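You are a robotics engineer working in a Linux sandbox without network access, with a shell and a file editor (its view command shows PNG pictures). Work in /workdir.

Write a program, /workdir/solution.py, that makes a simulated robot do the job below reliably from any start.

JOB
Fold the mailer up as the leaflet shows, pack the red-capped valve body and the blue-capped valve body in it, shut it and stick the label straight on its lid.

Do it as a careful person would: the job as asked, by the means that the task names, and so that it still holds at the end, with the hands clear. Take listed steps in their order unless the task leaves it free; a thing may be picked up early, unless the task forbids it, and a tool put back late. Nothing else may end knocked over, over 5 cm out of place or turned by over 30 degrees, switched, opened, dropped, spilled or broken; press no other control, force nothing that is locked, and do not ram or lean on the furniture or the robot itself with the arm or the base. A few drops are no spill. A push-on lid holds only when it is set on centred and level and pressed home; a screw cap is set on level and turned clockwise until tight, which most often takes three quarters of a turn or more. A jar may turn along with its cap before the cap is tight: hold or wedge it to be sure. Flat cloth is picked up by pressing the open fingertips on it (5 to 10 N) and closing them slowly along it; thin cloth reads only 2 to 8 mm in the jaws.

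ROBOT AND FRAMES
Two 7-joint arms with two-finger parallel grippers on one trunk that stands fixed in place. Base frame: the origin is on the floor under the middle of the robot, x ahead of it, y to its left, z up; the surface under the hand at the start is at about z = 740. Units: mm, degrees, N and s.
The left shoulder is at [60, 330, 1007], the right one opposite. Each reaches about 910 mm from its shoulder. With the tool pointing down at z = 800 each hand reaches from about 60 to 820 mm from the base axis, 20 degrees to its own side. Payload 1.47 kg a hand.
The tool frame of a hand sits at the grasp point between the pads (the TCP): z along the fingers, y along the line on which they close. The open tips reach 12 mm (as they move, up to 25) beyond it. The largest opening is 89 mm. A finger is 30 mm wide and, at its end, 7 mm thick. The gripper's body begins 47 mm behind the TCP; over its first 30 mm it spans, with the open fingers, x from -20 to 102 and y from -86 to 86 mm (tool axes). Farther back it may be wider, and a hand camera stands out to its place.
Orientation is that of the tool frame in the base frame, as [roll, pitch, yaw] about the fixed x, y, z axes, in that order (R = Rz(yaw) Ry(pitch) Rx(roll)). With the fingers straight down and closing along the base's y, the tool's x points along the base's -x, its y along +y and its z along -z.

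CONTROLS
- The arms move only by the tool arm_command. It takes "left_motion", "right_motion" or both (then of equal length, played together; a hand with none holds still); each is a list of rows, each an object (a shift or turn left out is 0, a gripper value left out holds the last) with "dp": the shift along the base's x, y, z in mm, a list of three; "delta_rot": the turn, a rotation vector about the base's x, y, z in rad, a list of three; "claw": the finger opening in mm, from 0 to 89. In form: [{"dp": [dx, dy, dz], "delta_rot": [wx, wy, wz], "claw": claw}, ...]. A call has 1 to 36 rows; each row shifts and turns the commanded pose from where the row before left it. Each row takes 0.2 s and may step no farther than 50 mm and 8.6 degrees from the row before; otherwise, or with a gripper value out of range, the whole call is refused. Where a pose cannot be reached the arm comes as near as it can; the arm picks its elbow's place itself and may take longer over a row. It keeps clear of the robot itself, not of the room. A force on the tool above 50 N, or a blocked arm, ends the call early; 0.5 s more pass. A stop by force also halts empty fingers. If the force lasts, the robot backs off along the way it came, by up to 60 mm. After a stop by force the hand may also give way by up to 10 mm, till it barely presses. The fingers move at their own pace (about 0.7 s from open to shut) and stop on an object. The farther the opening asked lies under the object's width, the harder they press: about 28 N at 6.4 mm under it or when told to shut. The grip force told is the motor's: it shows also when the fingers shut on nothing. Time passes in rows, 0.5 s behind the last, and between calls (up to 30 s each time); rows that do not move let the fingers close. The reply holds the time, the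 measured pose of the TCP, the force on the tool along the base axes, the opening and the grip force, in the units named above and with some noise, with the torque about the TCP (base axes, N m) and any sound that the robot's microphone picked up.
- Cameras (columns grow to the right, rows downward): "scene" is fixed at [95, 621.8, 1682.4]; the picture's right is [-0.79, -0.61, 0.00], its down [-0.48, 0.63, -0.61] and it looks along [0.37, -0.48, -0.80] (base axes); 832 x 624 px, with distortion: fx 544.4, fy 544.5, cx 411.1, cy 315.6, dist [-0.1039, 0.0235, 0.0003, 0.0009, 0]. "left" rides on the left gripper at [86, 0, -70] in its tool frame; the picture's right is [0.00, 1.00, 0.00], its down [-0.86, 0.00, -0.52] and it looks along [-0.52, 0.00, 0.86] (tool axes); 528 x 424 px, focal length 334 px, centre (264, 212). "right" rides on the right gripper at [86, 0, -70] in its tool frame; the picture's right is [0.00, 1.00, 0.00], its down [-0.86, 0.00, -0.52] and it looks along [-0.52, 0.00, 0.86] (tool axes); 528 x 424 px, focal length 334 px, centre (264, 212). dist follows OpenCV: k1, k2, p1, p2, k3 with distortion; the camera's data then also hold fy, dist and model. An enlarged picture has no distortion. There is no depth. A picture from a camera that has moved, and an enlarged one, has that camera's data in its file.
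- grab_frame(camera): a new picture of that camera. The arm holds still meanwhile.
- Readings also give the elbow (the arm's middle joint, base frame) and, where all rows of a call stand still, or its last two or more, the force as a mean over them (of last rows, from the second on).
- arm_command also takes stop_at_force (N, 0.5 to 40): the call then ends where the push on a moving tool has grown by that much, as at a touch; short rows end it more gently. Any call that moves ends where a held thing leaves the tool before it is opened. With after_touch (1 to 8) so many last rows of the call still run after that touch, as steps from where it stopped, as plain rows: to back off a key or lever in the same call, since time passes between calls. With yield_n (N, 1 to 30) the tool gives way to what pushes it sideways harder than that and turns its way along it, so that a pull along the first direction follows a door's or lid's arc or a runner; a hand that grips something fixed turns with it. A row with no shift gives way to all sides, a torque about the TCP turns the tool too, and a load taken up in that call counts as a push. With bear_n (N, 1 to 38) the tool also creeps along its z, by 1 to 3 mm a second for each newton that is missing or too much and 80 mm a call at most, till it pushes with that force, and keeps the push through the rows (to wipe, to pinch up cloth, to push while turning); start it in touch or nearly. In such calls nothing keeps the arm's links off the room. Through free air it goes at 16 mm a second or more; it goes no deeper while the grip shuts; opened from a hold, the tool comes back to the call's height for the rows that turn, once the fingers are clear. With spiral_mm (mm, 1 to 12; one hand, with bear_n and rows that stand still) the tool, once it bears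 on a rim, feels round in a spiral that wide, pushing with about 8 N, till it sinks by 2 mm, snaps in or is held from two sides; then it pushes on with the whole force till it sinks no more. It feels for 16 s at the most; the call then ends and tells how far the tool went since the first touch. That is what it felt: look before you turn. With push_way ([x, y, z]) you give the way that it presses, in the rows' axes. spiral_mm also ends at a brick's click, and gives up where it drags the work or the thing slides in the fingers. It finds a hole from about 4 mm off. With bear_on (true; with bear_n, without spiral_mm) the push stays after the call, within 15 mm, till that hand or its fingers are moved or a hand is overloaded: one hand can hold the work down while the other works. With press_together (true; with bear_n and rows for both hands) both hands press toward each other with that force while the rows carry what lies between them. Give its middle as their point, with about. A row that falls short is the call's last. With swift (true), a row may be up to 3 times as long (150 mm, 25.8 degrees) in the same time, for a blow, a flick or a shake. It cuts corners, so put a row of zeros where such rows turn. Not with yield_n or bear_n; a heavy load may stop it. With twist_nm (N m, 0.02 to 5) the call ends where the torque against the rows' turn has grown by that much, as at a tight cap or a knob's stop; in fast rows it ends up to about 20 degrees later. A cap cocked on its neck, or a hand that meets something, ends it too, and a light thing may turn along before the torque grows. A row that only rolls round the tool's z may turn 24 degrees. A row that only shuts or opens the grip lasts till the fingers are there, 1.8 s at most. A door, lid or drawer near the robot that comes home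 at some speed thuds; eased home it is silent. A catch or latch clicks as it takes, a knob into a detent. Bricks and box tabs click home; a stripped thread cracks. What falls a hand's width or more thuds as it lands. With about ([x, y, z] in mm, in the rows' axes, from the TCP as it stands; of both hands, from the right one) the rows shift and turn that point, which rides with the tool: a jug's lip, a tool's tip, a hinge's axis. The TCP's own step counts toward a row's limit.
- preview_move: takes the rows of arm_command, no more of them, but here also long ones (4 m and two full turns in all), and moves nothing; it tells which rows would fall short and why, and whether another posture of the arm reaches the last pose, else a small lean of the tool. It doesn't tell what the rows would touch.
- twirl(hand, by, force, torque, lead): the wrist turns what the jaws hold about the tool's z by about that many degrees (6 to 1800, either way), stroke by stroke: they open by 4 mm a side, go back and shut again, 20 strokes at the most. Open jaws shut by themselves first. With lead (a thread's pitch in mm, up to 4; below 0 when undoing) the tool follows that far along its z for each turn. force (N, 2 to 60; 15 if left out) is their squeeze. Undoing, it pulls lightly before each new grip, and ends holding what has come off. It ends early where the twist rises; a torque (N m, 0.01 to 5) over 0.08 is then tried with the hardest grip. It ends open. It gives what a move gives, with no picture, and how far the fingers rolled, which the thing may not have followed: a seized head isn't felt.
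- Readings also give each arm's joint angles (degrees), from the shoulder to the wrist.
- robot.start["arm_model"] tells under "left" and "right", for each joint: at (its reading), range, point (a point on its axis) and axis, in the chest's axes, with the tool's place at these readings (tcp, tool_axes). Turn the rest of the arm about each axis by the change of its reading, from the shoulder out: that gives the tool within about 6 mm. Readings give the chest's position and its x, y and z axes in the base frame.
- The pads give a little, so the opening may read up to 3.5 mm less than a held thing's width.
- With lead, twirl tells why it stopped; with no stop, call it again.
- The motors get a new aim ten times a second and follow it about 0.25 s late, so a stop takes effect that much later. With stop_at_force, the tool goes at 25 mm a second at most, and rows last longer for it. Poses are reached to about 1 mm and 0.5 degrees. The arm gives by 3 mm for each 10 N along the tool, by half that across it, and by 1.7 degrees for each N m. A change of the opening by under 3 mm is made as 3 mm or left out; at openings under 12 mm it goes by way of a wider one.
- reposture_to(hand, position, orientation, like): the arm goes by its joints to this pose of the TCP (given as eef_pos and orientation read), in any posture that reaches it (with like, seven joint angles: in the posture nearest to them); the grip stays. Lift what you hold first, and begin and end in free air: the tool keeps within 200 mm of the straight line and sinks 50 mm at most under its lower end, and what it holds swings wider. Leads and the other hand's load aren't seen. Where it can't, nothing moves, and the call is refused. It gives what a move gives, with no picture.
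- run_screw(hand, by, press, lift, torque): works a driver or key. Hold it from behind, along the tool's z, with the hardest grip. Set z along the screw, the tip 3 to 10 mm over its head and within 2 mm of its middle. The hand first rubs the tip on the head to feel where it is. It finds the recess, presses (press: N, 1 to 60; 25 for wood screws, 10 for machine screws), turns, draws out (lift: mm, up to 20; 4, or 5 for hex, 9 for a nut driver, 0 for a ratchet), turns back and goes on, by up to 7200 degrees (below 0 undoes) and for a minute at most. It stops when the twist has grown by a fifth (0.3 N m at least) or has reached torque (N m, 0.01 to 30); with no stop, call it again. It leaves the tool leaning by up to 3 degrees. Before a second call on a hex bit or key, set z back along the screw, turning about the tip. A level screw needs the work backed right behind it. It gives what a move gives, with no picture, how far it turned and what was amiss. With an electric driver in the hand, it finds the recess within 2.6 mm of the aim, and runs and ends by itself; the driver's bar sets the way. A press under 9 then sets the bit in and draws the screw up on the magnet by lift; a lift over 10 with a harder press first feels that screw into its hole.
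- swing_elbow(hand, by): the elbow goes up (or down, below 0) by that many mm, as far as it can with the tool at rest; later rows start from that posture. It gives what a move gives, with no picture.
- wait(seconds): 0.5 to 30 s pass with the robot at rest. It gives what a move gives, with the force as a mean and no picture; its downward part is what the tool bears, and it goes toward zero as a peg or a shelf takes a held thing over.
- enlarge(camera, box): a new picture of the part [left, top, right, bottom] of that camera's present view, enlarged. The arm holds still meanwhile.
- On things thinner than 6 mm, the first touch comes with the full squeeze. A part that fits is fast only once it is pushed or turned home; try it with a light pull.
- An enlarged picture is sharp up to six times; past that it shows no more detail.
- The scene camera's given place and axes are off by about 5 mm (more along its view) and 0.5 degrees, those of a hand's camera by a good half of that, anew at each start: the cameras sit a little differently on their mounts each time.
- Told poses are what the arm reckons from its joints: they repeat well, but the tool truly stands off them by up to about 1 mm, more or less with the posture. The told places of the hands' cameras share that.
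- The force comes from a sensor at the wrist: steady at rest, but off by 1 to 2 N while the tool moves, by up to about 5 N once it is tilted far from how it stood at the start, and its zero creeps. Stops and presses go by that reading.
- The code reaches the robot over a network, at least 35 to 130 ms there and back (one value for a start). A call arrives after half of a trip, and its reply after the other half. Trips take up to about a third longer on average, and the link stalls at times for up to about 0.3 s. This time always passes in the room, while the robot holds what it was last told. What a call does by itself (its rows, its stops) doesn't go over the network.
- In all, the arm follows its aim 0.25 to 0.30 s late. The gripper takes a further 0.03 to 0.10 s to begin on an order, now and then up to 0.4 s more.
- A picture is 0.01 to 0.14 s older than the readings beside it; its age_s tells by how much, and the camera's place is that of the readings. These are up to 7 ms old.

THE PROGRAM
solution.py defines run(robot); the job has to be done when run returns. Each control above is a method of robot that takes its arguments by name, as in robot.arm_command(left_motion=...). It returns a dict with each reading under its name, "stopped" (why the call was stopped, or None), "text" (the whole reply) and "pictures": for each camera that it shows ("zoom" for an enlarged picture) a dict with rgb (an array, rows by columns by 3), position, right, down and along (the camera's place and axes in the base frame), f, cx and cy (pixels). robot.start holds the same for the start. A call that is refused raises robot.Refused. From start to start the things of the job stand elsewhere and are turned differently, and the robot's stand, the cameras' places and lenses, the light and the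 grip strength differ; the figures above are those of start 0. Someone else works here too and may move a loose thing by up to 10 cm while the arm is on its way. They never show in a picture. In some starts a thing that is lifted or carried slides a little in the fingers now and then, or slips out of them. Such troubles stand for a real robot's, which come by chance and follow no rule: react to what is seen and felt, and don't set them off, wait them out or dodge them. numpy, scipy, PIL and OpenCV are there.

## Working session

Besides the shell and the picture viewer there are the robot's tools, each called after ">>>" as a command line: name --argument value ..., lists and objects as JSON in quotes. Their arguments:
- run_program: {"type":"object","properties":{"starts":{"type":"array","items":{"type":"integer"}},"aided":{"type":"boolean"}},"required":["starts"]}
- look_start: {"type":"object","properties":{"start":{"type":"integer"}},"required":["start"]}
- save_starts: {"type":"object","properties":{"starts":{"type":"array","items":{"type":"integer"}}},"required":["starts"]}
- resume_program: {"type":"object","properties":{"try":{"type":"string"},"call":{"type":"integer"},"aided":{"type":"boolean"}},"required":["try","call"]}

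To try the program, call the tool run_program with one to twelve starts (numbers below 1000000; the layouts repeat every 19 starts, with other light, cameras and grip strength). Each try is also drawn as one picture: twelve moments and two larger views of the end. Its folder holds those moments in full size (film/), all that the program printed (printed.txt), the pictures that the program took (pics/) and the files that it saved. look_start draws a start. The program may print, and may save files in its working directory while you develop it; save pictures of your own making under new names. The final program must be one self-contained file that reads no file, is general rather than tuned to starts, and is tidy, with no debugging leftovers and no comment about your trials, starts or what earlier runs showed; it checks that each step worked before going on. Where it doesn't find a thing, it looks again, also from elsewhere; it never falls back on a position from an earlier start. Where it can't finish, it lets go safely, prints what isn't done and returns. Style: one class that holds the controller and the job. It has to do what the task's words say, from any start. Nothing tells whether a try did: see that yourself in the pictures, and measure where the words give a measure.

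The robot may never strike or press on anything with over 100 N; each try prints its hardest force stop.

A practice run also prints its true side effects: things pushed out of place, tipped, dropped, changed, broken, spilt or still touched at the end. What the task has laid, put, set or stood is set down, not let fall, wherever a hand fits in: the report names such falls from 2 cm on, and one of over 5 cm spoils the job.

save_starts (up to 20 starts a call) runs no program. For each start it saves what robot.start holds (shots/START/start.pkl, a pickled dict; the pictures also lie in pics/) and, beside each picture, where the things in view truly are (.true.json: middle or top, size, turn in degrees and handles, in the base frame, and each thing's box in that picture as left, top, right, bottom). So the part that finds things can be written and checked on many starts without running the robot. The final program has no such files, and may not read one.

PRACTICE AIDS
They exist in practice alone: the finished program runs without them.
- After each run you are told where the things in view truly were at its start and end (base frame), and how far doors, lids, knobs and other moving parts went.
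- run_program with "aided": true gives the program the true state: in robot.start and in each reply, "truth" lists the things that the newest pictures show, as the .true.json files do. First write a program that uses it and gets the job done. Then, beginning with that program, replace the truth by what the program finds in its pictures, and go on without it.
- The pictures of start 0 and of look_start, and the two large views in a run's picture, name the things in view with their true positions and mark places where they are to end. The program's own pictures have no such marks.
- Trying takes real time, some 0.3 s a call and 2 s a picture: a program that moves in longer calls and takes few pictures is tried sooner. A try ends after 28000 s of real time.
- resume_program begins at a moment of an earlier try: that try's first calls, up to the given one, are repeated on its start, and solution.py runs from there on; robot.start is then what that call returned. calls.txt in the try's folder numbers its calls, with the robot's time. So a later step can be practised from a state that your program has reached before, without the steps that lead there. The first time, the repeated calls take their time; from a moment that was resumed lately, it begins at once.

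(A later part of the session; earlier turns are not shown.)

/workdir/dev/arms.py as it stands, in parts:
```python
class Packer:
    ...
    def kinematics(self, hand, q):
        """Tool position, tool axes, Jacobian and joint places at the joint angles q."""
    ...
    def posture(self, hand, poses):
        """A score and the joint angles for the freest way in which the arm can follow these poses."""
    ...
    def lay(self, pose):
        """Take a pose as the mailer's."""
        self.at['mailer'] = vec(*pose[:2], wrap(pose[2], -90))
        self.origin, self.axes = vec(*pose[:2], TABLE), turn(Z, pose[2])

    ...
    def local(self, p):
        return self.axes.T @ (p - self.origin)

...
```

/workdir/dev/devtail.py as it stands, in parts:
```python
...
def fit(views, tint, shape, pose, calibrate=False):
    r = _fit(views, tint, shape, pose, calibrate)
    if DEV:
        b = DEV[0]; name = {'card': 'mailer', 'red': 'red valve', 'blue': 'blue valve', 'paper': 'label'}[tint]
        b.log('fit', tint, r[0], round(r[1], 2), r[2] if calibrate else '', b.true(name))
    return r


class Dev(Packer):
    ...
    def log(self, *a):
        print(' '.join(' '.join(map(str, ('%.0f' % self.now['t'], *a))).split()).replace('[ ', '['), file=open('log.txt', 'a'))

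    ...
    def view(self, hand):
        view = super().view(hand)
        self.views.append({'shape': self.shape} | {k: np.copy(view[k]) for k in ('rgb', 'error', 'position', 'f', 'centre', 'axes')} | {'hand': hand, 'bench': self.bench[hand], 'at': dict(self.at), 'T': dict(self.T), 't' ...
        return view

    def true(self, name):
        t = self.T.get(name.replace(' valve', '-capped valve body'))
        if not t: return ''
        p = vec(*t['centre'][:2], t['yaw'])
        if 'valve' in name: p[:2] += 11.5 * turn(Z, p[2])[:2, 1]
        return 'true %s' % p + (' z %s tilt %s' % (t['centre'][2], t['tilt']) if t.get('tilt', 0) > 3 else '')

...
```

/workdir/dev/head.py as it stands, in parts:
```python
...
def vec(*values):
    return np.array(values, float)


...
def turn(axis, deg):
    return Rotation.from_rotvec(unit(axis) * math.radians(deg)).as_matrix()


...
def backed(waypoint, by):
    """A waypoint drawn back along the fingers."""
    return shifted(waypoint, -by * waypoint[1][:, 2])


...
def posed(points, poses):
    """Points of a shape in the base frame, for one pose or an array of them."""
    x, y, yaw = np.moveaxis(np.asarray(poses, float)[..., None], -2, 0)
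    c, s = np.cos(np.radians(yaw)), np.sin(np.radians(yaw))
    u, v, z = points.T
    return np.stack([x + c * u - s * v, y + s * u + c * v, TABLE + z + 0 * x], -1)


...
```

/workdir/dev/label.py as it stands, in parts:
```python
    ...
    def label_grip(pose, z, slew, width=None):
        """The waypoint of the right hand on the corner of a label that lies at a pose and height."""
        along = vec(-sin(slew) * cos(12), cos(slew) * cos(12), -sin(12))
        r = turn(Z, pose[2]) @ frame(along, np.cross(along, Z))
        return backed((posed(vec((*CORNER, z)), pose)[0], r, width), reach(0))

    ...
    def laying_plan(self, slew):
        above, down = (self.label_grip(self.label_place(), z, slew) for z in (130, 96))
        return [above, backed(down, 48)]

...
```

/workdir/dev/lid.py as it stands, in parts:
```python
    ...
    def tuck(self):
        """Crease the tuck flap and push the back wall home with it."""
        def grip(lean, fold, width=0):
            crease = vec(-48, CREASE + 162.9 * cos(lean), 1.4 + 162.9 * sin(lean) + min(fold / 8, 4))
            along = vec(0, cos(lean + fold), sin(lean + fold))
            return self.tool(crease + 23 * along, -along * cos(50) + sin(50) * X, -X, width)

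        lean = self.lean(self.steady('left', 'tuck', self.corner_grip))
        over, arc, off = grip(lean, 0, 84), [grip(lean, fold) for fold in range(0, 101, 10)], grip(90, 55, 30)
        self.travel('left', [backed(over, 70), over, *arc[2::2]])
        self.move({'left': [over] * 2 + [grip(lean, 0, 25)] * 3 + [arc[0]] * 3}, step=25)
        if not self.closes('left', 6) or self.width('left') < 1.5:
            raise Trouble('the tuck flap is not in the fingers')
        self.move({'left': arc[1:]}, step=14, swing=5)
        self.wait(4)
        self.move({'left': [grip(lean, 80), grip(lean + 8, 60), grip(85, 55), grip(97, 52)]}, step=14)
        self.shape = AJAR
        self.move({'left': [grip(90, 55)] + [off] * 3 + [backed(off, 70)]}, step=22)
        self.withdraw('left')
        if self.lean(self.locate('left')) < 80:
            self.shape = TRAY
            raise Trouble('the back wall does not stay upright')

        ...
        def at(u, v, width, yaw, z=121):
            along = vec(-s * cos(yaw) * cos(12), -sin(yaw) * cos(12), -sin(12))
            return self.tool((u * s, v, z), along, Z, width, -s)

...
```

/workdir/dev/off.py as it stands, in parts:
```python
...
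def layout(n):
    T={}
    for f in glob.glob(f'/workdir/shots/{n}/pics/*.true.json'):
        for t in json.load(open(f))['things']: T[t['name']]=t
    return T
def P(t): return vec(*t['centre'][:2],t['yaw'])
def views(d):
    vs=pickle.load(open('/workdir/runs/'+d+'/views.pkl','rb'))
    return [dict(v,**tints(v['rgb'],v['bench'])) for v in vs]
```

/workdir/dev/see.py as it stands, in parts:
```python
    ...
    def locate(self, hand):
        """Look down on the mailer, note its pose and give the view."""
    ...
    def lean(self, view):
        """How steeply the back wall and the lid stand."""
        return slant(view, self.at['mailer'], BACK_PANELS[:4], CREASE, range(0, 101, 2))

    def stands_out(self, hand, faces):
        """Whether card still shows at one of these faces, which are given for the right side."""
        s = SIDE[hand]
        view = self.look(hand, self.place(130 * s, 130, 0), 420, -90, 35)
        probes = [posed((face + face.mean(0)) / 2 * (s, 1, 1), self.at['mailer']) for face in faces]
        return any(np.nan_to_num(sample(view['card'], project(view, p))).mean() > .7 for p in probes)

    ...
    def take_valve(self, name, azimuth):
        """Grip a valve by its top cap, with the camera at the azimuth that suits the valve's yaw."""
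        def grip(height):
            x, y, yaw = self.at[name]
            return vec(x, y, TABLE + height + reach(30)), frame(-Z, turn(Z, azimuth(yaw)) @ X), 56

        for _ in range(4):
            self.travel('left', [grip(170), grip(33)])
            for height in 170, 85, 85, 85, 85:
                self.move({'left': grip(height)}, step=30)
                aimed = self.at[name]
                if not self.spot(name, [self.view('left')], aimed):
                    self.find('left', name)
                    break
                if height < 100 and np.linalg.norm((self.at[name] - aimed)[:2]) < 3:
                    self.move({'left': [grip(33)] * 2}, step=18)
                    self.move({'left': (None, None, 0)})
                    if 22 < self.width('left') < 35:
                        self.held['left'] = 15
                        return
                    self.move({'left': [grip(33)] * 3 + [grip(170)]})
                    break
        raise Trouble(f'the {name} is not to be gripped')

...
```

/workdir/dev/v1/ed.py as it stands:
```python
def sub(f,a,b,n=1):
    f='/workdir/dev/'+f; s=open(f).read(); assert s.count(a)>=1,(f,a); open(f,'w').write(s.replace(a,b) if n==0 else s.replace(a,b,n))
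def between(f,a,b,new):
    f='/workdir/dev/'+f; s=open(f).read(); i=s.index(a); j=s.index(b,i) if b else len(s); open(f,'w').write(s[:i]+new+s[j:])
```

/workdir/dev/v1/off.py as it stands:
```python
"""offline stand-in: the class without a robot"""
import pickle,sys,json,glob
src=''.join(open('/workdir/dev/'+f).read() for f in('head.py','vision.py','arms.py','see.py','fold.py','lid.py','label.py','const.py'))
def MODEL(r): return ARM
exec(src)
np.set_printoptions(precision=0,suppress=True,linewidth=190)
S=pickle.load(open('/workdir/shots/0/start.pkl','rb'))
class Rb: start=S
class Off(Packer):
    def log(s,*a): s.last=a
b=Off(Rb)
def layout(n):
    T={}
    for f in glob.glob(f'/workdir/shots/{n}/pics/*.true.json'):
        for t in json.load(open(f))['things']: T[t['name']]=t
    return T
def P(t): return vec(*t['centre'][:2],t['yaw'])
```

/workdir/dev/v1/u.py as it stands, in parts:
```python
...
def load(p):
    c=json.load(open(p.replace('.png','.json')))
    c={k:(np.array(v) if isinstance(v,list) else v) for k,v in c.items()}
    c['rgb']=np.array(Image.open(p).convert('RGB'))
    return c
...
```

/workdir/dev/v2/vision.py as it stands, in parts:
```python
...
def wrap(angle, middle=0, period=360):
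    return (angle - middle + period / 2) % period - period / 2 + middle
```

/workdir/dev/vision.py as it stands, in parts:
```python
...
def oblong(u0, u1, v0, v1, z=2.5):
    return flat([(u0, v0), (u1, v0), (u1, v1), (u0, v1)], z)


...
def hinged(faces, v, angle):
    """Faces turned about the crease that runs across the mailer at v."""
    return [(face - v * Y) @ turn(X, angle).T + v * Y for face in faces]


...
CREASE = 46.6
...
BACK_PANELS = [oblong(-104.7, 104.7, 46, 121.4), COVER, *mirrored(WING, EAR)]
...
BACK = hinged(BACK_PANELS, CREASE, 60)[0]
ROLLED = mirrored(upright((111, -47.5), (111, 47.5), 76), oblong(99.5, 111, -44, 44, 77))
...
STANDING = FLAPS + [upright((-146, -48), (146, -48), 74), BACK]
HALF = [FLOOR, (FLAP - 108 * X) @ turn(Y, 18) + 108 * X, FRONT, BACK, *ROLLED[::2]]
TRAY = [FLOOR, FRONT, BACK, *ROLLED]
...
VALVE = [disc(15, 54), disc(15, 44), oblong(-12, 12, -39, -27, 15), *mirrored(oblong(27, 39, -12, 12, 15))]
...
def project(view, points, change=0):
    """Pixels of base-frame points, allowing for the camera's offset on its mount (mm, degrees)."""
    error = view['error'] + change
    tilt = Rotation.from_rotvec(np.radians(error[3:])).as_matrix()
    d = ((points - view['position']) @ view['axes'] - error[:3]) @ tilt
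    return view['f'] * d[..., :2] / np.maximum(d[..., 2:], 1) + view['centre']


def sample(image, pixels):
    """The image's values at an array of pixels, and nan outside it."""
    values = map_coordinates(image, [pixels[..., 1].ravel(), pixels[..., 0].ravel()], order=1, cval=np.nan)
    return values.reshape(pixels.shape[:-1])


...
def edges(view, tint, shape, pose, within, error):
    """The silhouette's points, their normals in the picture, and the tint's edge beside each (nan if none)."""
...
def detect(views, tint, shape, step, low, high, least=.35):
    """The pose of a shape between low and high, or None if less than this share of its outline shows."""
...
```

```bash
cd /workdir && cat dev/vision.py; cat dev/off.py
```

```text
# -------------------------------------------------------------------- shapes, as lists of flat faces

def flat(corners, z=2.5):
    return np.array([(u, v, z) for u, v in corners], float)


def oblong(u0, u1, v0, v1, z=2.5):
    return flat([(u0, v0), (u1, v0), (u1, v1), (u0, v1)], z)


def upright(a, b, top):
    return vec((*a, 0), (*b, 0), (*b, top), (*a, top))


def disc(radius, z):
    return flat([(radius * cos(a), radius * sin(a)) for a in range(0, 360, 20)], z)


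def mirrored(*faces):
    return [face * vec(s, 1, 1) for face in faces for s in (-1, 1)]


def hinged(faces, v, angle):
    """Faces turned about the crease that runs across the mailer at v."""
    return [(face - v * Y) @ turn(X, angle).T + v * Y for face in faces]


# The mailer's panels. The front and back creases lie at v = -CREASE and v = CREASE.
CREASE = 46.6
FLOOR = oblong(-108, 108, -CREASE, CREASE)
FLAP = flat([(108, -47.5), (183.5, -47.5), (190, -43.5), (262, -40.5),
             (262, 40.5), (190, 43.5), (183.5, 47.5), (108, 47.5)])
EAR = flat([(104, 49.7), (146.2, 49.7), (146.2, 103.7), (121, 118.7), (104, 118.7)])
WING = flat([(96, 122.5), (112, 126), (129, 134), (146, 146), (162, 161), (162, 173), (153, 182), (96, 202)])
COVER = flat([(-96.5, 121), (96.5, 121), (96.5, 209.5), (91.5, 209.5), (91.5, 258), (85, 272), (71, 277),
              (-71, 277), (-85, 272), (-91.5, 258), (-91.5, 209.5), (-96.5, 209.5)])
BACK_PANELS = [oblong(-104.7, 104.7, 46, 121.4), COVER, *mirrored(WING, EAR)]
FRONT_PANELS = [oblong(-104.7, 104.7, -120.7, -46), *mirrored(EAR * vec(1, -1, 1))]
FLAPS = [FLOOR, *mirrored(FLAP)]
FRONT = upright((-105, -48), (105, -48), 74)
BACK = hinged(BACK_PANELS, CREASE, 60)[0]
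ROLLED = mirrored(upright((111, -47.5), (111, 47.5), 76), oblong(99.5, 111, -44, 44, 77))
WALLS = [FLOOR, FRONT, *ROLLED, upright((-105, 48), (105, 48), 77)]

# How the mailer looks, from flat to shut.
BLANK = FLAPS + BACK_PANELS + FRONT_PANELS
REAR = FLAPS + BACK_PANELS
STANDING = FLAPS + [upright((-146, -48), (146, -48), 74), BACK]
HALF = [FLOOR, (FLAP - 108 * X) @ turn(Y, 18) + 108 * X, FRONT, BACK, *ROLLED[::2]]
TRAY = [FLOOR, FRONT, BACK, *ROLLED]
AJAR = WALLS + hinged([oblong(-96.5, 96.5, 121, 209.5)] + hinged([COVER[3:-1]], 209.5, 51), CREASE, 88)
BOX = WALLS + [oblong(-104.7, 104.7, -44, 48, 77)]

# The other things: a valve's four caps, the label on its feeder, the leaflet on its stand.
VALVE = [disc(15, 54), disc(15, 44), oblong(-12, 12, -39, -27, 15), *mirrored(oblong(27, 39, -12, 12, 15))]
LABEL = [oblong(-50, 50, -35, 35, 75)]
FEEDER = [oblong(-60, 60, -35, 107, 75)]
LEAFLET = [vec((-210, 0, 0), (210, 0, 0), (210, 96, 265), (-210, 96, 265))]

# Where along the mailer each valve and the label go, and where the label is held.
VALVES = {'red valve': 43, 'blue valve': -43}
LABEL_U = 20
CORNER = (28, -28)

# Each thing's tint, shape and search step, and the lowest and highest pose at which it is sought.
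THINGS = {'mailer': ('card', BLANK, 20, (200, -350, -180), (800, 350, 180)),
          'red valve': ('red', VALVE, 6, (180, -250, -180), (850, 650, 180)),
          'blue valve': ('blue', VALVE, 6, (180, -250, -180), (850, 650, 180)),
          'label': ('paper', LABEL, 8, (200, -650, -180), (850, -50, 0)),
          'leaflet': ('paper', LEAFLET, 16, (500, 200, -125), (1000, 600, -55))}

# For each stage: the room that card and hands take, the points that the bench has to bear,
# and the ranges of x, y and yaw in which the arms can do it.
FEET = flat([(-108, -40), (108, -40)])
FRONT_ROOM = BLANK + [oblong(-110, 110, -260, 25)]
WING_ROOM = [flat([(0, -100), (205, -65), (310, 100), (310, 270), (0, 170)]),
             flat([(0, 110), (-205, -30), (-205, -65), (0, -100)])]
STAGES = {
    'back wall': (
        BLANK + [flat([(-90, -120), (-215, 225), (-170, 245), (50, 300), (165, 300), (165, 235)])], FEET + 55 * Y,
        [((390, 430), (-80, 100), (-95, -87)), ((345, 385), (0, 200), (-110, -100)),
         ((340, 420), (-160, -110), (-90, -80)), ((430, 450), (-60, 0), (-89, -85))]),
    'sides': (
        mirrored(flat([(0, -110), (300, -105), (300, 80), (190, 125), (0, 150)])), FEET,
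        [((430, 560), (-150, 180), (-96, -84))]),
    'tuck': (
        [flat([(205, -65), (205, -30), (90, 160), (-250, 185), (-315, -35), (0, -115)])], FEET,
        [((400, 490), (-50, 160), (-92, -86)), ((440, 570), (60, 160), (-82, -74))]),
    'left wing': (
        mirrored(*WING_ROOM)[::2] + [flat([(0, 0), (-490, -20), (-490, 290), (-170, 250)])], FEET,
        [((380, 490), (-100, 100), (-79, -72)), ((360, 400), (-160, 40), (-88, -80)),
         ((470, 560), (-40, 160), (-68, -60))]),
    'right wing': (
        WING_ROOM, FEET,
        [((380, 490), (-100, 100), (-108, -101)), ((360, 400), (-40, 160), (-100, -92)),
         ((470, 560), (-160, 40), (-120, -112))]),
    'label': (
        [flat([(-110, -50), (170, -170), (260, -130), (230, -40), (110, 50), (-110, 50)])], FEET,
        [((460, 540), (-60, 120), (-88, -80))])}


# -------------------------------------------------------------------- pictures

# A hand camera's place and line of sight, in tool axes.
EYE, SIGHT = vec(86, 0, -70), vec(-sin(31.1), 0, cos(31.1))


def project(view, points, change=0):
    """Pixels of base-frame points, allowing for the camera's offset on its mount (mm, degrees)."""
    error = view['error'] + change
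    tilt = Rotation.from_rotvec(np.radians(error[3:])).as_matrix()
    d = ((points - view['position']) @ view['axes'] - error[:3]) @ tilt
    return view['f'] * d[..., :2] / np.maximum(d[..., 2:], 1) + view['centre']


def sample(image, pixels):
    """The image's values at an array of pixels, and nan outside it."""
    values = map_coordinates(image, [pixels[..., 1].ravel(), pixels[..., 0].ravel()], order=1, cval=np.nan)
    return values.reshape(pixels.shape[:-1])


def bench_colour(rgb):
    """The logarithm of the bench's colour, from a picture that mostly shows the bench."""
    light = np.log(rgb.reshape(-1, 3)[::7] + np.float32(8))
    light = light[light.mean(1) > np.percentile(light.mean(1), 25)]
    warmth = light[:, 0] - light[:, 2]
    return np.median(light[warmth <= np.median(warmth)], 0)


def tints(rgb, bench):
    """How much each pixel looks like card, paper or a coloured cap, from 0 to 1."""
    light = np.log(cv2.GaussianBlur(rgb.astype('f4'), (0, 0), .7) + 8) - bench
    r, g, b = np.moveaxis(light, 2, 0)
    pale = cv2.morphologyEx(light.min(2), cv2.MORPH_CLOSE, np.ones((5, 5)))
    levels = {'card': np.minimum(r - b - .28, .6 - r + g), 'red': r - g - .5, 'blue': b - r - .45,
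              'paper': pale - np.median(pale) - .33}
    return {name: np.clip(.5 + level / .2, 0, 1) for name, level in levels.items()}


def search(views, tint, shape, step, low, high):
    """The pose between low and high at which the shape's outline best parts the tint from the rest, or None."""
    def seen(points):
        return sum(np.nan_to_num(sample(v[tint], project(v, points)), nan=.5) - .5 for v in views)

    span = max(np.abs(face[:, :2]).max() for face in shape)
    steps = vec(step, step, math.degrees(step / span) * 1.5)
    poses = lattice(zip(low, high), steps)
    poses = poses[seen(posed(np.array([face.mean(0) for face in shape]), poses)).mean(1) > 0]
    if not len(poses):
        return None
    points, _, out = outline(shape, span / 4)
    around = lattice([(-1, 1)] * 3, [.5] * 3)
    for k in 1, .5, .25:
        scores = [(seen(posed(points - k * step * out, part)) - seen(posed(points + k * step * out, part))).sum(1)
                  for part in np.array_split(poses, len(poses) // 2000 + 1)]
        best = poses[np.concatenate(scores).argmax()]
        poses = best + around * steps * k
    return best


def edges(view, tint, shape, pose, within, error):
    """The silhouette's points, their normals in the picture, and the tint's edge beside each (nan if none)."""
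    points, along, out = outline(shape, 5)
    at, ahead, beyond = (project(view, posed(p, pose), error) for p in (points, points + along, points + out))
    normals = (ahead - at) @ vec((0, 1), (-1, 0))
    normals *= (np.sign(((beyond - at) * normals).sum(1)) / np.linalg.norm(normals, axis=1))[:, None]
    covered = np.zeros(view[tint].shape, 'f4')
    for face in shape:
        cv2.fillPoly(covered, [np.rint(16 * project(view, posed(face, pose), error)).astype('i4')], 1, shift=4)
    free = np.max([sample(covered, at + k * normals) for k in (2, within + 1)], 0) < .5
    free &= (points[:, 2] < 100) | (tint != 'card')  # The upright lid sways, so it only counts for what it hides.
    points, at, normals = points[free], at[free], normals[free]
    offsets = np.arange(-within, within + .1, .5)
    across = sample(view[tint], at[:, None] + offsets[:, None] * normals[:, None])
    crisp = (across[:, 0] > .7) & (across[:, -1] < .3)
    shift = np.where(crisp, across.mean(1) * (2 * within + .5) - within - .25, np.nan)
    return points, normals, at + normals * shift[:, None]


def fit(views, tint, shape, pose, calibrate=False):
    """Settle a shape on the tint's edges. Gives its pose, the share of it that matches, and the camera's offset."""
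    def misses(s):
        return s[3] + np.concatenate([((project(v, posed(p, s[:3]), s[4:]) - edge) * n).sum(1)
                                      for v, (p, n, edge) in zip(views, found)])

    state = start = np.r_[pose, np.zeros(7)]
    doubts = np.r_[50, 50, 20, .5, np.maximum(1e-3, calibrate * vec(3, 3, 5, .3, .3, 0))]
    for within in 9, 9, 6, 4, 3, 3:
        found = [edges(v, tint, shape, state[:3], within, state[4:]) for v in views]
        for _ in range(2):
            miss = misses(state)
            slopes = np.nan_to_num([(misses(state + d) - miss) * 100 for d in np.eye(10) / 100])
            weights = np.nan_to_num(.2 / (1 + (3 * miss / within) ** 2))
            state = state - np.linalg.solve(slopes * weights @ slopes.T + np.diag(doubts ** -2.),
                                            slopes * weights @ np.nan_to_num(miss) + (state - start) / doubts ** 2)
    return state[:3], (np.abs(misses(state)) < 2).sum() / max(len(miss), 12), state[4:]


def detect(views, tint, shape, step, low, high, least=.35):
    """The pose of a shape between low and high, or None if less than this share of its outline shows."""
    pose = search(views, tint, shape, step, low, high)
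    if pose is None:
        return None
    pose, share, _ = fit(views, tint, shape, pose)
    return pose if share > least else None


def slant(view, pose, faces, v, angles):
    """The angle about the crease at v at which the faces' outline best parts the card from the rest."""
    def contrast(angle):
        points, _, out = outline(hinged(faces, v, angle), 8)
        inner, outer = (sample(view['card'], project(view, posed(points + k * out, pose))) for k in (-4, 4))
        return np.nansum(inner - outer)

    return abs(max(angles, key=contrast))


def bench_edge(views):
    """The x of the bench's front edge, where the colour changes all along a line in both hands' views."""
    xs, ys = np.arange(205, 540, 2), np.arange(100, 560, 6)
    steps = []
    for view, hand in zip(views, HANDS):
        pixels = project(view, np.stack(np.broadcast_arrays(xs[:, None], -SIDE[hand] * ys, TABLE), -1))
        light = np.stack([sample(np.log(c + 8.), pixels) for c in np.moveaxis(view['rgb'], 2, 0)], -1)
        steps.append(np.nanmedian(light[5:] - light[:-5], 1) @ vec((.3, 2), (.3, 0), (.3, -2)))
    steps = np.linalg.norm(steps, axis=2).mean(0)
    return xs[steps.argmax()] + 5 if steps.max() > .06 else xs[0]


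"""offline stand-in: the class without a robot"""
import pickle,sys,json,glob
exec(''.join(open('/workdir/dev/'+f).read() for f in('head.py','vision.py','arms.py','see.py','fold.py','lid.py','label.py','const.py')))
np.set_printoptions(precision=1,suppress=True,linewidth=190)
S=pickle.load(open('/workdir/shots/0/start.pkl','rb'))
class Rb: start=dict(S,arm_model=ARM)
b=Packer(Rb)
def layout(n):
    T={}
    for f in glob.glob(f'/workdir/shots/{n}/pics/*.true.json'):
        for t in json.load(open(f))['things']: T[t['name']]=t
    return T
def P(t): return vec(*t['centre'][:2],t['yaw'])
def views(d):
    vs=pickle.load(open('/workdir/runs/'+d+'/views.pkl','rb'))
    return [dict(v,**tints(v['rgb'],v['bench'])) for v in vs]
```

```bash
cd /workdir && cat dev/g; cat > /tmp/a.py <<'E'
vs=views('082_start43')
sel=[v for v in vs if round(v['t']) in (404,498,537,562)]
print([(round(v['t']),v['hand'],v['bench']) for v in sel])
out=[]
for v in sel[:4]:
    im=v['rgb'][...,::-1].copy()
    c=(v['card' if v['t']>450 else 'red']*255).astype('u1')
    out.append(np.vstack([im,cv2.cvtColor(c,cv2.COLOR_GRAY2BGR)]))
cv2.imwrite('/tmp/m.png',cv2.resize(np.hstack(out),None,fx=.8,fy=.8))
E
dev/g /tmp/a.py
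```

```text
#!/bin/bash
PYTHONPATH=/workdir/dev:$PYTHONPATH python3 "$@"Traceback (most recent call last):
  File "/tmp/a.py", line 1, in <module>
    vs=views('082_start43')
       ^^^^^
NameError: name 'views' is not defined
```

View /tmp/m.png

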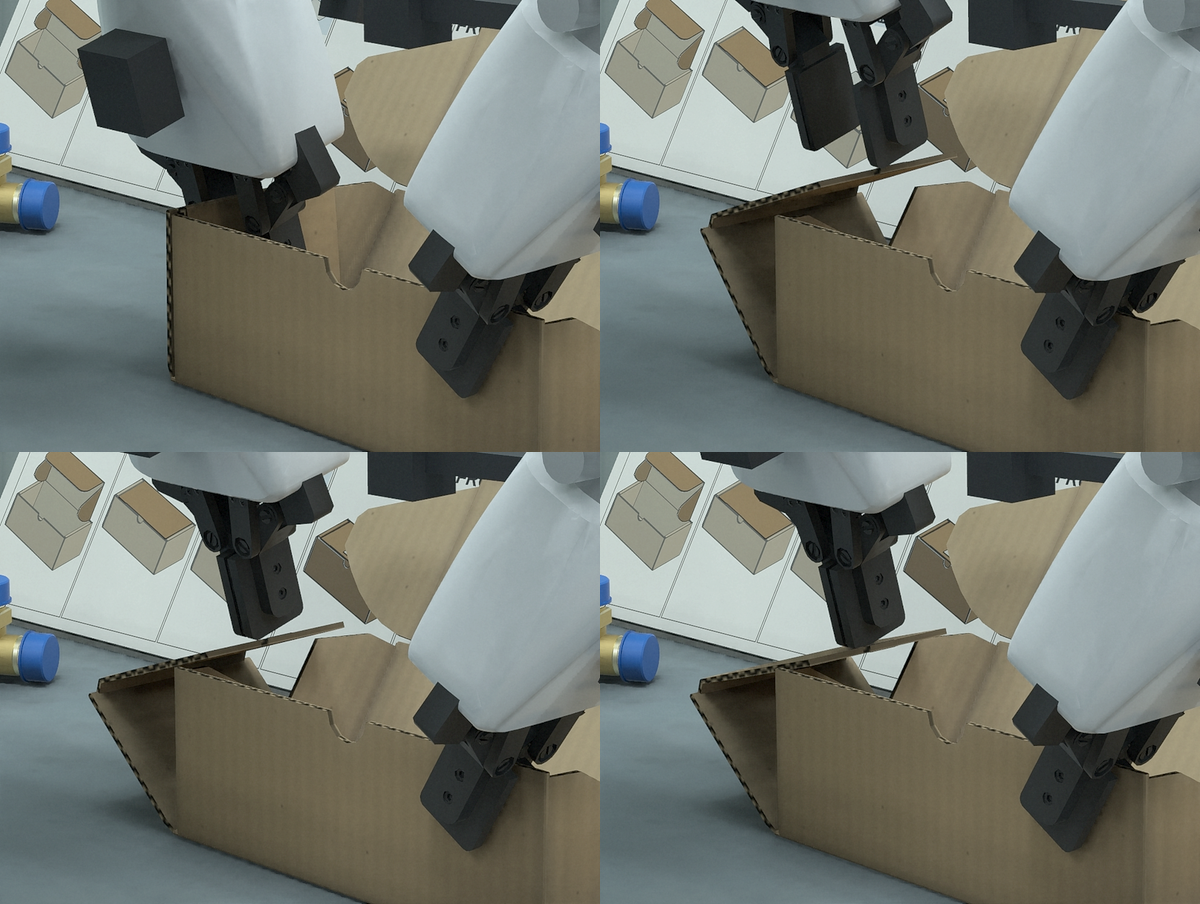

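```bash
cd /workdir && sed -i '1i from off import *' /tmp/a.py && dev/g /tmp/a.py
```

```text
[(404, 'left', array([4.6, 4.7, 4.7], dtype=float32)), (498, 'left', array([4.6, 4.7, 4.7], dtype=float32)), (537, 'left', array([4.6, 4.7, 4.7], dtype=float32)), (562, 'left', array([4.6, 4.7, 4.7], dtype=float32))]
```

View /tmp/m.png

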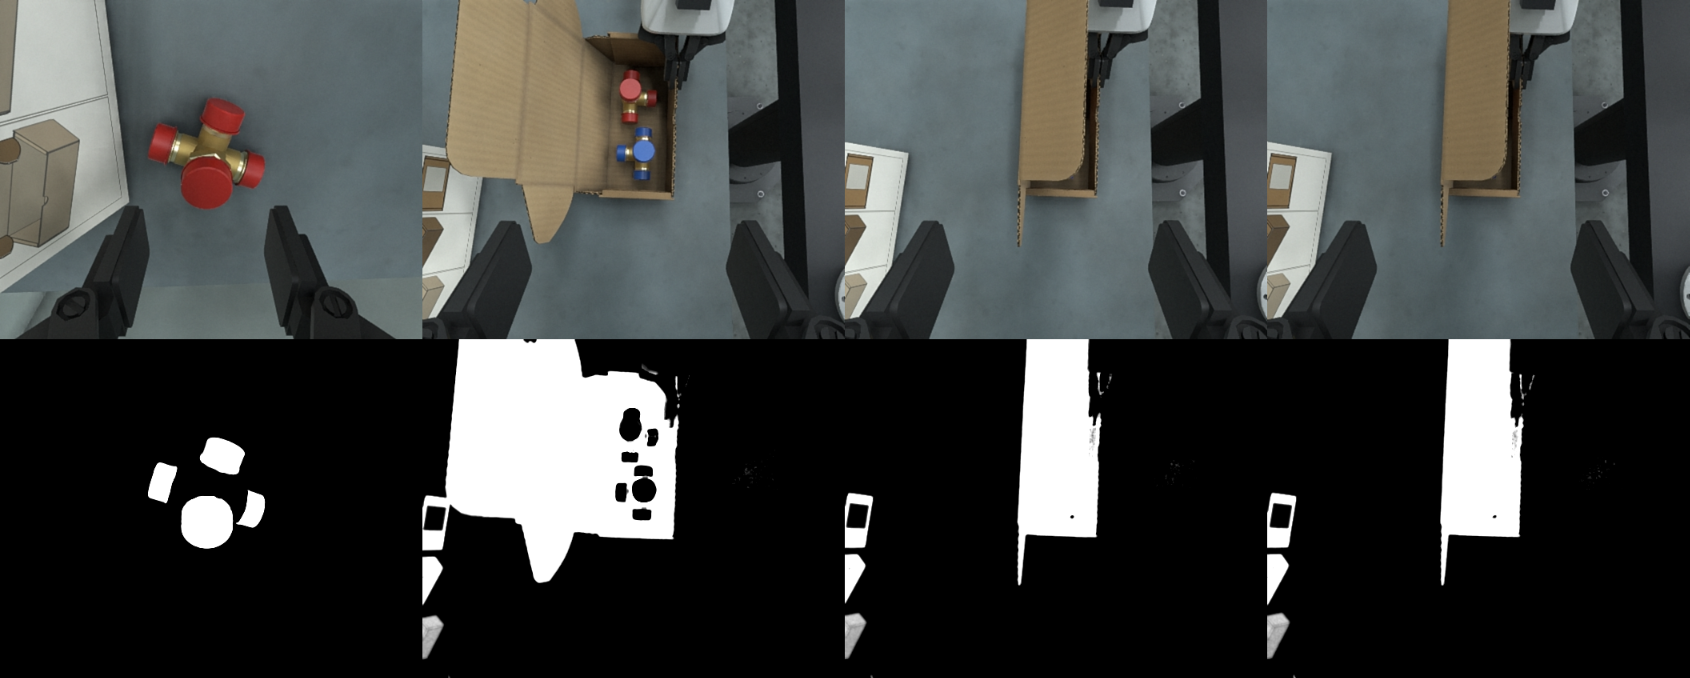

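```bash
cd /workdir && cat > /tmp/a.py <<'E'
import re,glob,collections,numpy as np
D=collections.defaultdict(list)
for f in sorted(glob.glob('runs/07[6]*/log.txt')+glob.glob('runs/08[2]*/log.txt')):
    step=0
    for l in open(f):
        if '####' in l: step=int(l.split()[2])
        m=re.match(r'\d+ fit card \[(.*?)\] ([\d.]+) true \[(.*?)\]',l)
        if m:
            a=np.array(m[1].split(),float);t=np.array(m[3].split(),float)
            e=max(np.abs(a-t)[:2].max(),2*abs((a[2]-t[2]+180)%360-180))
            D[step].append((float(m[2]),e))
for k,v in sorted(D.items()):
    v=np.array(v); g=v[v[:,1]<4.5]; b=v[v[:,1]>=4.5]
    print(k,len(g),'good low',np.sort(g[:,0])[:6],'maxerr %.1f'%g[:,1].max(),'bad',[(s,round(e)) for s,e in b])
E
python3 /tmp/a.py
```

```text
0 14 good low [0.55 0.68 0.72 0.72 0.73 0.73] maxerr 4.3 bad [(np.float64(0.52), 6), (np.float64(0.68), 8)]
1 34 good low [0.45 0.61 0.61 0.62 0.64 0.66] maxerr 1.8 bad [(np.float64(0.46), 7)]
2 46 good low [0.46 0.46 0.47 0.47 0.47 0.48] maxerr 1.8 bad []
3 15 good low [0.45 0.45 0.46 0.46 0.46 0.46] maxerr 1.4 bad []
4 30 good low [0.45 0.45 0.45 0.45 0.45 0.46] maxerr 1.9 bad []
5 15 good low [0.45 0.45 0.45 0.45 0.46 0.46] maxerr 2.1 bad [(np.float64(0.18), 36), (np.float64(0.23), 21), (np.float64(0.16), 35), (np.float64(0.23), 13), (np.float64(0.19), 36), (np.float64(0.32), 12), (np.float64(0.17), 36), (np.float64(0.25), 21), (np.float64(0.16), 35), (np.float64(0.23), 13), (np.float64(0.19), 36), (np.float64(0.32), 12)]
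6 28 good low [0.4  0.4  0.4  0.41 0.41 0.41] maxerr 3.4 bad []
7 15 good low [0.52 0.53 0.54 0.54 0.54 0.55] maxerr 2.6 bad []
8 14 good low [0.54 0.54 0.54 0.55 0.55 0.56] maxerr 2.8 bad []
9 60 good low [0.29 0.3  0.3  0.31 0.32 0.33] maxerr 3.1 bad [(np.float64(0.05), 79), (np.float64(0.2), 16), (np.float64(0.16), 15), (np.float64(0.16), 42), (np.float64(0.14), 50)]
10 13 good low [0.53 0.54 0.54 0.54 0.54 0.55] maxerr 2.0 bad []
11 26 good low [0.51 0.52 0.52 0.52 0.53 0.53] maxerr 2.7 bad []
12 13 good low [0.64 0.65 0.65 0.66 0.66 0.66] maxerr 2.8 bad []
13 30 good low [0.61 0.61 0.62 0.64 0.66 0.71] maxerr 2.6 bad []
14 11 good low [0.78 0.86 0.87 0.88 0.88 0.89] maxerr 2.2 bad []
```

```bash
cd /workdir && for d in runs/076_* runs/082_*; do awk '/####/{s=$3} s==9&&$2=="fit"{printf "%s ", $(7)} s==9&&$2=="lean"{printf "L%s ", $3}' $d/log.txt | cut -c1-100; done; cat > /tmp/a.py <<'E'
from off import *
vs=views('082_start43')
out=[]
for t in 498,562:
    v=[v for v in vs if round(v['t'])==t][0]
    pose=P(v['T']['mailer']); im=v['rgb'][...,::-1].copy()
    for sh in [v['shape']]:
        pose,share,_=fit([v],'card',sh,pose)
        p,n,e=edges(v,'card',sh,pose,3,0)
        for a,b in zip(project(v,posed(p,pose)),e):
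            cv2.circle(im,tuple(np.rint(a).astype(int)),2,(0,255,0) if np.isfinite(b[0]) else (0,0,255),-1)
        print(t,share,len(p))
    out.append(im)
cv2.imwrite('/tmp/m.png',np.hstack(out))
E
dev/g /tmp/a.py
```

```text
0.56 0.43 L60 0.54 L90 
0.57 0.43 L60 0.51 L92 
0.55 0.36 L58 0.57 L90 
0.53 0.4 L58 0.55 L90 
0.56 0.43 L58 0.56 L90 
0.56 0.33 0.33 0.35 L60 0.54 L92 
0.55 0.39 L58 0.55 L90 
0.55 0.41 L58 0.56 L90 
0.55 ] L60 0.54 L90 
0.55 0.33 0.33 0.32 0.33 0.46 L62 0.54 L90 
0.57 0.43 L60 0.57 L86 
0.55 0.4 L60 0.57 L92 
0.56 0.41 L56 0.55 L90 
0.55 0.34 0.34 0.33 0.05 0.45 L60 0.56 L50 0.36 0.3 0.2 0.31 0.16 0.37 L92 0.37 0.3 0.16 0.29 ] 0.34
498 0.3411214953271028 215
562 0.29906542056074764 215
```

View /tmp/m.png

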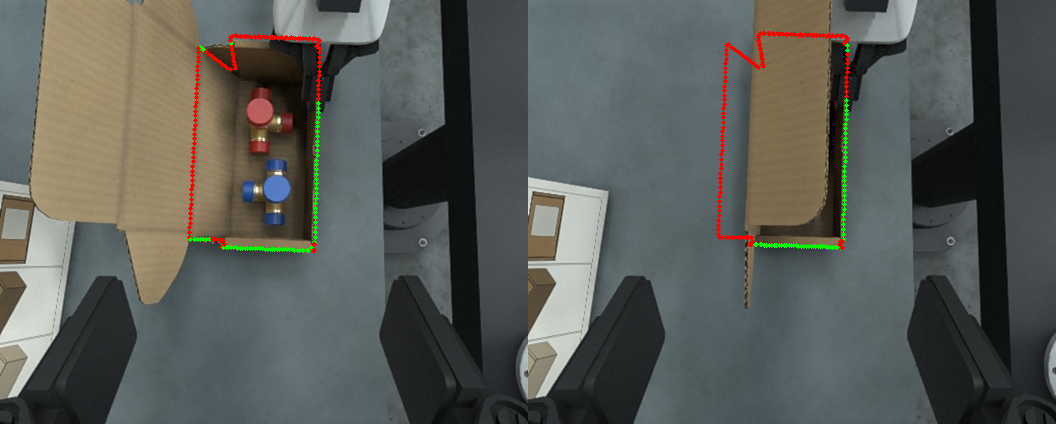

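```bash
cd /workdir/dev && cat > /tmp/e.py <<'E'
from ed import *
sub('vision.py', "BACK = hinged(BACK_PANELS, CREASE, 60)[0]\n", "LID = oblong(-96.5, 96.5, 121, 209.5)\nBACK = hinged([BACK_PANELS[0], LID], CREASE, 60)\n")
sub('vision.py', "74), BACK]", "74), *BACK]")
sub('vision.py', "FRONT, BACK, *ROLLED[::2]]", "FRONT, *BACK, *ROLLED[::2]]")
sub('vision.py', "FRONT, BACK, *ROLLED]", "FRONT, *BACK, *ROLLED]")
sub('vision.py', "hinged([oblong(-96.5, 96.5, 121, 209.5)] + hinged", "hinged([LID] + hinged")
sub('lid.py', "        if self.lean(self.locate('left')) < 80:", "        if self.stands_out('left', hinged([LID + 20 * Y], CREASE, 68)):")
sub('see.py', '''                if height < 100 and np.linalg.norm((self.at[name] - aimed)[:2]) < 3:''', '''                if abs(wrap(self.at[name][2] - aimed[2], 0, 180)) > 15:
                    break
                if height < 100 and np.linalg.norm((self.at[name] - aimed)[:2]) < 3:''')
E
PYTHONPATH=. python3 /tmp/e.py; cd ..; cat > /tmp/a.py <<'E'
from off import *
import collections
R=collections.defaultdict(list)
for d in ('082_start43','082_start22','082_start40','076_start34','082_start39'):
  for v in views(d):
    n=len(v['shape']); sh={5:STANDING,6:HALF,7:TRAY}.get(n)
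    if sh is None or 'mailer' not in v['T']: continue
    t=P(v['T']['mailer'])
    if np.abs(t-v['at']['mailer']).max()>8: continue
    a=fit([v],'card',v['shape'],v['at']['mailer']); c=fit([v],'card',sh,v['at']['mailer'])
    if a[1]>.25: R[n].append((a[1],c[1],np.abs(a[0]-t).max(),np.abs(c[0]-t).max()))
np.set_printoptions(precision=2)
for n,r in R.items(): r=np.array(r); print(n,len(r),r.min(0),np.median(r,0),r.max(0))
E
dev/g /tmp/a.py
```

```text
5 35 [0.38 0.45 0.17 0.17] [0.47 0.52 0.87 0.87] [0.51 0.61 3.43 3.43]
6 10 [0.4  0.46 0.27 0.27] [0.45 0.51 1.14 1.14] [0.56 0.61 3.42 3.42]
7 44 [0.29 0.33 0.59 0.54] [0.46 0.55 1.56 1.56] [0.57 0.65 4.69 4.69]
```

```bash
cd /workdir && sed -i 's/if abs(wrap(self.at\[name\]\[2\] - aimed\[2\], 0, 180)) > 15:/if abs(wrap(self.at[name][2] - aimed[2])) > 15:/' dev/see.py && sed -i "s/hinged(\[LID + 20 \* Y\], CREASE, 68)/hinged([oblong(0, 96, 141, 230)], CREASE, 68)/" dev/lid.py && cat > /tmp/a.py <<'E'
from off import *
vs=views('082_start43')
out=[]
def tv(t):
    p=P(t); p[:2]+=11.5*turn(Z,p[2])[:2,1]; return p
v=[v for v in vs if round(v['t'])==404][0]
for pose in tv(v['T']['red-capped valve body']), vec(641,487,67.6):
    im=cv2.resize(v['rgb'][...,::-1],None,fx=3,fy=3)
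    for f in VALVE: cv2.polylines(im,[np.rint(3*project(v,posed(f,pose))+1).astype('i4')],True,(0,255,0),1)
    out.append(im[300:850,500:1100])
cv2.imwrite('/tmp/m.png',np.hstack(out))
for d in '082_start43','082_start22','082_start40':
  for v in views(d):
    c=v['position']; 
    if 'mailer' not in v['at'] or v['hand']!='left': continue
    b.lay(v['at']['mailer']); tgt=c+420*v['axes'][:,2]
    if np.linalg.norm(b.local(tgt)-(-130,130,0))<15:
        face=hinged([oblong(0, 96, 141, 230)], CREASE, 68)[0]
        print(d,round(v['t']),sample(v['card'],project(v,posed((face+face.mean(0))/2*(-1,1,1),v['at']['mailer']))))
E
dev/g /tmp/a.py
```

```text
082_start43 276 [1. 1. 1. 1.]
082_start22 275 [1. 1. 1. 1.]
082_start22 538 [0. 0. 0. 0.]
082_start40 276 [1. 1. 1. 1.]
082_start40 539 [0. 0. 0. 0.]
```

View /tmp/m.png

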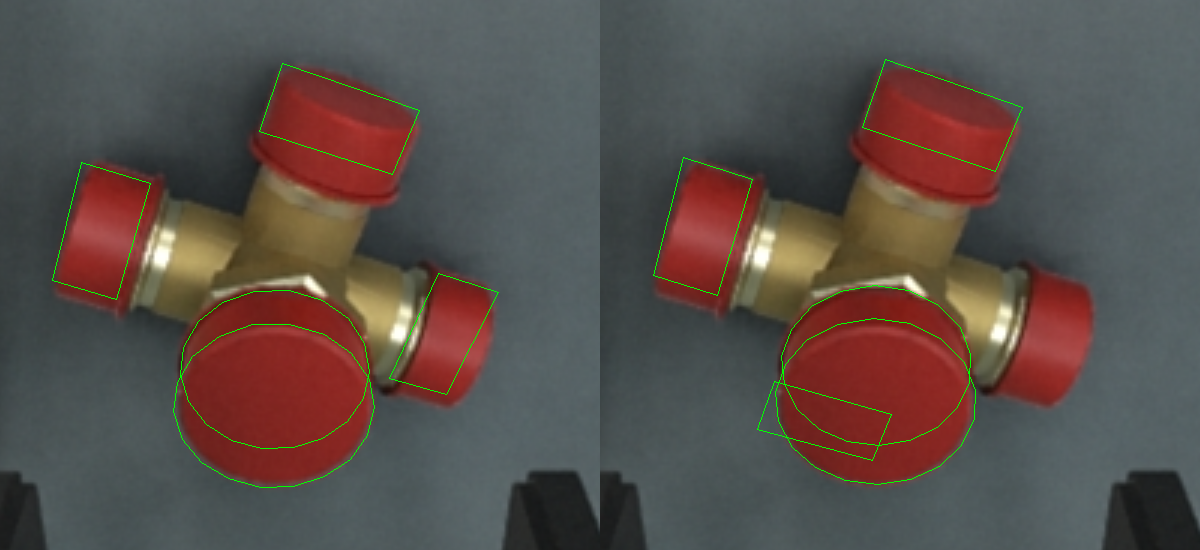

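```bash
cd /workdir/dev && cat > /tmp/e.py <<'E'
from ed import *
sub('vision.py', '''    covered = np.zeros(view[tint].shape, 'f4')
    for face in shape:
        cv2.fillPoly(covered, [np.rint(16 * project(view, posed(face, pose), error)).astype('i4')], 1, shift=4)
''', '''    covered = silhouette(view, shape, pose, error)
''')
sub('vision.py', '''def edges(view, tint''', '''def silhouette(view, shape, pose, error=0):
    """A picture that is 1 where the shape shows at this pose."""
    covered = np.zeros(view['rgb'].shape[:2], 'f4')
    for face in shape:
        cv2.fillPoly(covered, [np.rint(16 * project(view, posed(face, pose), error)).astype('i4')], 1, shift=4)
    return covered


def edges(view, tint''')
sub('vision.py', '''    pose, share, _ = fit(views, tint, shape, pose)
    return pose if''', '''    if shape is VALVE:  # A side cap may hide behind the top one, so take the quarter turn that covers most colour.
        pose = max((pose + yaw * Z for yaw in (0, 90, 180, -90)),
                   key=lambda pose: sum((silhouette(v, shape, pose) * (v[tint] - .5)).sum() for v in views))
    pose, share, _ = fit(views, tint, shape, pose)
    return pose if''')
E
PYTHONPATH=. python3 /tmp/e.py; cd ..; cat > /tmp/a.py <<'E'
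from off import *
import time
def tv(t):
    p=P(t); p[:2]+=11.5*turn(Z,p[2])[:2,1]; return p
n=0;bad=0;E=[]
for d in sorted(glob.glob('/workdir/runs/082_*')):
  for v in views(d.split('/')[-1]):
    if v['hand']!='left': continue
    for c in 'red','blue':
        t=v['T'].get(c+'-capped valve body')
        if not t: continue
        p=tv(t); px=project(v,vec(*p[:2],790))
        if not (60<px[0]<470 and 50<px[1]<330) or sample(v[c],px[None])[0]<.5: continue
        r=detect([v],c,VALVE,6,np.r_[p[:2]-60,-180],np.r_[p[:2]+60,180]); n+=1
        if r is None or abs(wrap(r[2]-p[2]))>12: bad+=1; print(d[-7:],round(v['t']),c,r,p,round(v['position'][2]-740))
print(n,bad)
E
time dev/g /tmp/a.py | tail -30
```

```text
start38 51 blue [ 385.2  420.9 -158.6] [384.6 424.5 178. ] 266
163 1
real	0m13.132s
user	0m13.054s
sys	0m0.206s
```

```bash
cd /workdir && ls -d runs/*_start3 runs/*_start22; grep -n -i "slew" runs/070_start3/log.txt runs/067_start3/log.txt | head -5 | cut -c1-200; grep -n "slew" dev/v2/label.py | head -12; for n in $(seq 0 18); do python3 - <<E
import json,glob
for f in glob.glob('/workdir/shots/$n/pics/*.true.json'):
    t=[t for t in json.load(open(f))['things'] if t['name']=='label']
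    if t: print($n,[round(x) for x in t[0]['centre'][:2]],round(t[0]['yaw']),end='; '); break
E
done
```

```text
runs/061_start3
runs/066_start3
runs/067_start3
runs/070_start3
runs/076_start22
runs/080_start22
runs/081_start22
runs/082_start22
runs/070_start3/log.txt:4:643 slew 75
runs/067_start3/log.txt:171:641 slew 75
4:    def label_grip(self, pose, z, slew, width=None, back=0):
6:        along = vec(-sin(slew) * cos(12), cos(slew) * cos(12), -sin(12))
25:        def way(slew):
26:            return [self.label_grip(self.at['label'], 75, slew, 26, 50), self.label_grip(self.at['label'], 75, slew, 26),
27:                    self.label_grip(self.label_place(16), 130, slew), self.label_grip(self.label_place(16), 96, slew, 12, 48)]
31:        slew = max((54, 48, 60, 44, 41, 66, 72), key=lambda slew: min(5, self.posture('right', way(slew))[0]))
32:        self.log('slew', slew)
33:        self.travel('right', way(slew))
34:        self.move({'right': [way(slew)[1]] * 2 + [self.label_grip(self.at['label'], 75, slew, 0)] * 3}, step=15)
36:        self.move({'right': self.label_grip(self.at['label'], 90, slew)}, step=4)
37:        self.move({'right': self.label_grip(self.at['label'], 134, slew)}, step=12)
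40:            self.move({'right': self.label_grip(goal, 130, slew)}, step=20)
0 [450, -371] -93; 1 [636, -392] -66; 2 [440, -474] -66; 3 [441, -243] -108; 4 [468, -425] -55; 5 [602, -321] -58; 6 [610, -397] -52; 7 [658, -431] -102; 8 [487, -457] -119; 9 [463, -449] -80; 10 [641, -265] -73; 11 [486, -442] -115; 12 [435, -315] -74; 13 [328, -341] -68; 14 [601, -363] -101; 15 [525, -447] -53; 16 [340, -405] -113; 17 [357, -398] -69; 18 [651, -379] -72; 
```

```bash
cd /workdir && cat > /tmp/a.py <<'E'
from off import *
for n in 3,16,13,17,12,8,0:
    T=layout(n); L=P(T['label']); b.lay(vec(459,118 if n==3 else 46,-89))
    for slew in (41,48,54,60,66,72,78):
        g=b.label_grip(L,75,slew,26); plan=[backed(g,50),g,*b.laying_plan(slew)]
        sc,path=b.posture('right',plan)
        j=b.kinematics('right',path[0])[3]
        print(n,slew,'%.0f'%sc,'wrist',j[5].round(),'elbow',j[3].round(),path[0].round()) if n in(3,16) else print(n,slew,'%.0f'%sc,j[5].round(),end=' | ')
    print()
E
dev/g /tmp/a.py | cut -c1-250
```

```text
3 41 -103 wrist [  84. -318.  863.] elbow [ 117. -620. 1038.] [  99.  -74. -169.  179.  -71.  -73.   15.]
3 48 -22 wrist [ 151. -414.  957.] elbow [  97. -364. 1300.] [-35.  -0.  -8. 181. 107.  78. -91.]
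3 54 3 wrist [ 164. -435.  956.] elbow [ 107. -375. 1297.] [-40.   3.  -5. 177.  98.  78. -89.]
3 60 8 wrist [ 181. -457.  956.] elbow [ 118. -385. 1294.] [-39.   5.  -8. 171.  91.  79. -87.]
3 66 13 wrist [ 201. -478.  956.] elbow [ 132. -392. 1289.] [-34.   9. -12. 166.  85.  80. -85.]
3 72 19 wrist [ 223. -497.  956.] elbow [ 152. -392. 1283.] [-25.  12. -20. 161.  80.  83. -83.]
3 78 24 wrist [ 246. -513.  955.] elbow [ 160. -403. 1277.] [-30.  15. -14. 155.  75.  84. -81.]

16 41 -65 wrist [  19. -509.  956.] elbow [  49. -413. 1293.] [-88.   6. -14. 170.  59.  81. -87.]
16 48 9 wrist [  31. -541.  956.] elbow [  57. -429. 1288.] [-85.   9. -12. 165.  57.  83. -86.]
16 54 14 wrist [  44. -567.  956.] elbow [  64. -441. 1283.] [-83.  12. -11. 160.  55.  85. -84.]
16 60 17 wrist [  60. -593.  956.] elbow [  83. -453. 1277.] [-72.  15. -18. 155.  54.  88. -84.]
16 66 21 wrist [  79. -617.  956.] elbow [  94. -463. 1271.] [-70.  18. -17. 150.  51.  90. -83.]
16 72 23 wrist [  99. -638.  955.] elbow [ 100. -472. 1265.] [-69.  20. -13. 146.  49.  91. -82.]
16 78 23 wrist [ 122. -657.  955.] elbow [ 111. -481. 1258.] [-67.  22. -12. 141.  46.  93. -81.]

13 41 -65 [ 165. -637.  955.] | 13 48 9 [ 201. -654.  955.] | 13 54 14 [ 229. -664.  955.] | 13 60 17 [ 258. -671.  955.] | 13 66 21 [ 288. -675.  955.] | 13 72 23 [ 320. -676.  955.] | 13 78 23 [ 351. -674.  955.] | 
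17 41 -65 [ 185. -689.  954.] | 17 48 9 [ 219. -707.  954.] | 17 54 14 [ 247. -718.  954.] | 17 60 17 [ 276. -726.  954.] | 17 66 21 [ 306. -732.  954.] | 17 72 23 [ 339. -733.  954.] | 17 78 23 [ 370. -732.  954.] | 
12 41 -65 [ 238. -590.  954.] | 12 48 9 [ 268. -610.  954.] | 12 54 14 [ 294. -623.  953.] | 12 60 17 [ 322. -634.  953.] | 12 66 21 [ 350. -642.  952.] | 12 72 23 [ 380. -648.  952.] | 12 78 23 [ 412. -650.  952.] | 
8 41 -66 [ 155. -522.  956.] | 8 48 9 [ 163. -553.  955.] | 8 54 14 [ 172. -580.  955.] | 8 60 17 [ 184. -606.  954.] | 8 66 21 [ 198. -631.  953.] | 8 72 23 [ 214. -655.  953.] | 8 78 23 [ 235. -678.  952.] | 
0 41 -66 [ 177. -570.  955.] | 0 48 9 [ 198. -597.  954.] | 0 54 14 [ 219. -619.  954.] | 0 60 17 [ 242. -638.  954.] | 0 66 21 [ 266. -654.  953.] | 0 72 23 [ 292. -668.  953.] | 0 78 23 [ 319. -680.  952.] | 
```

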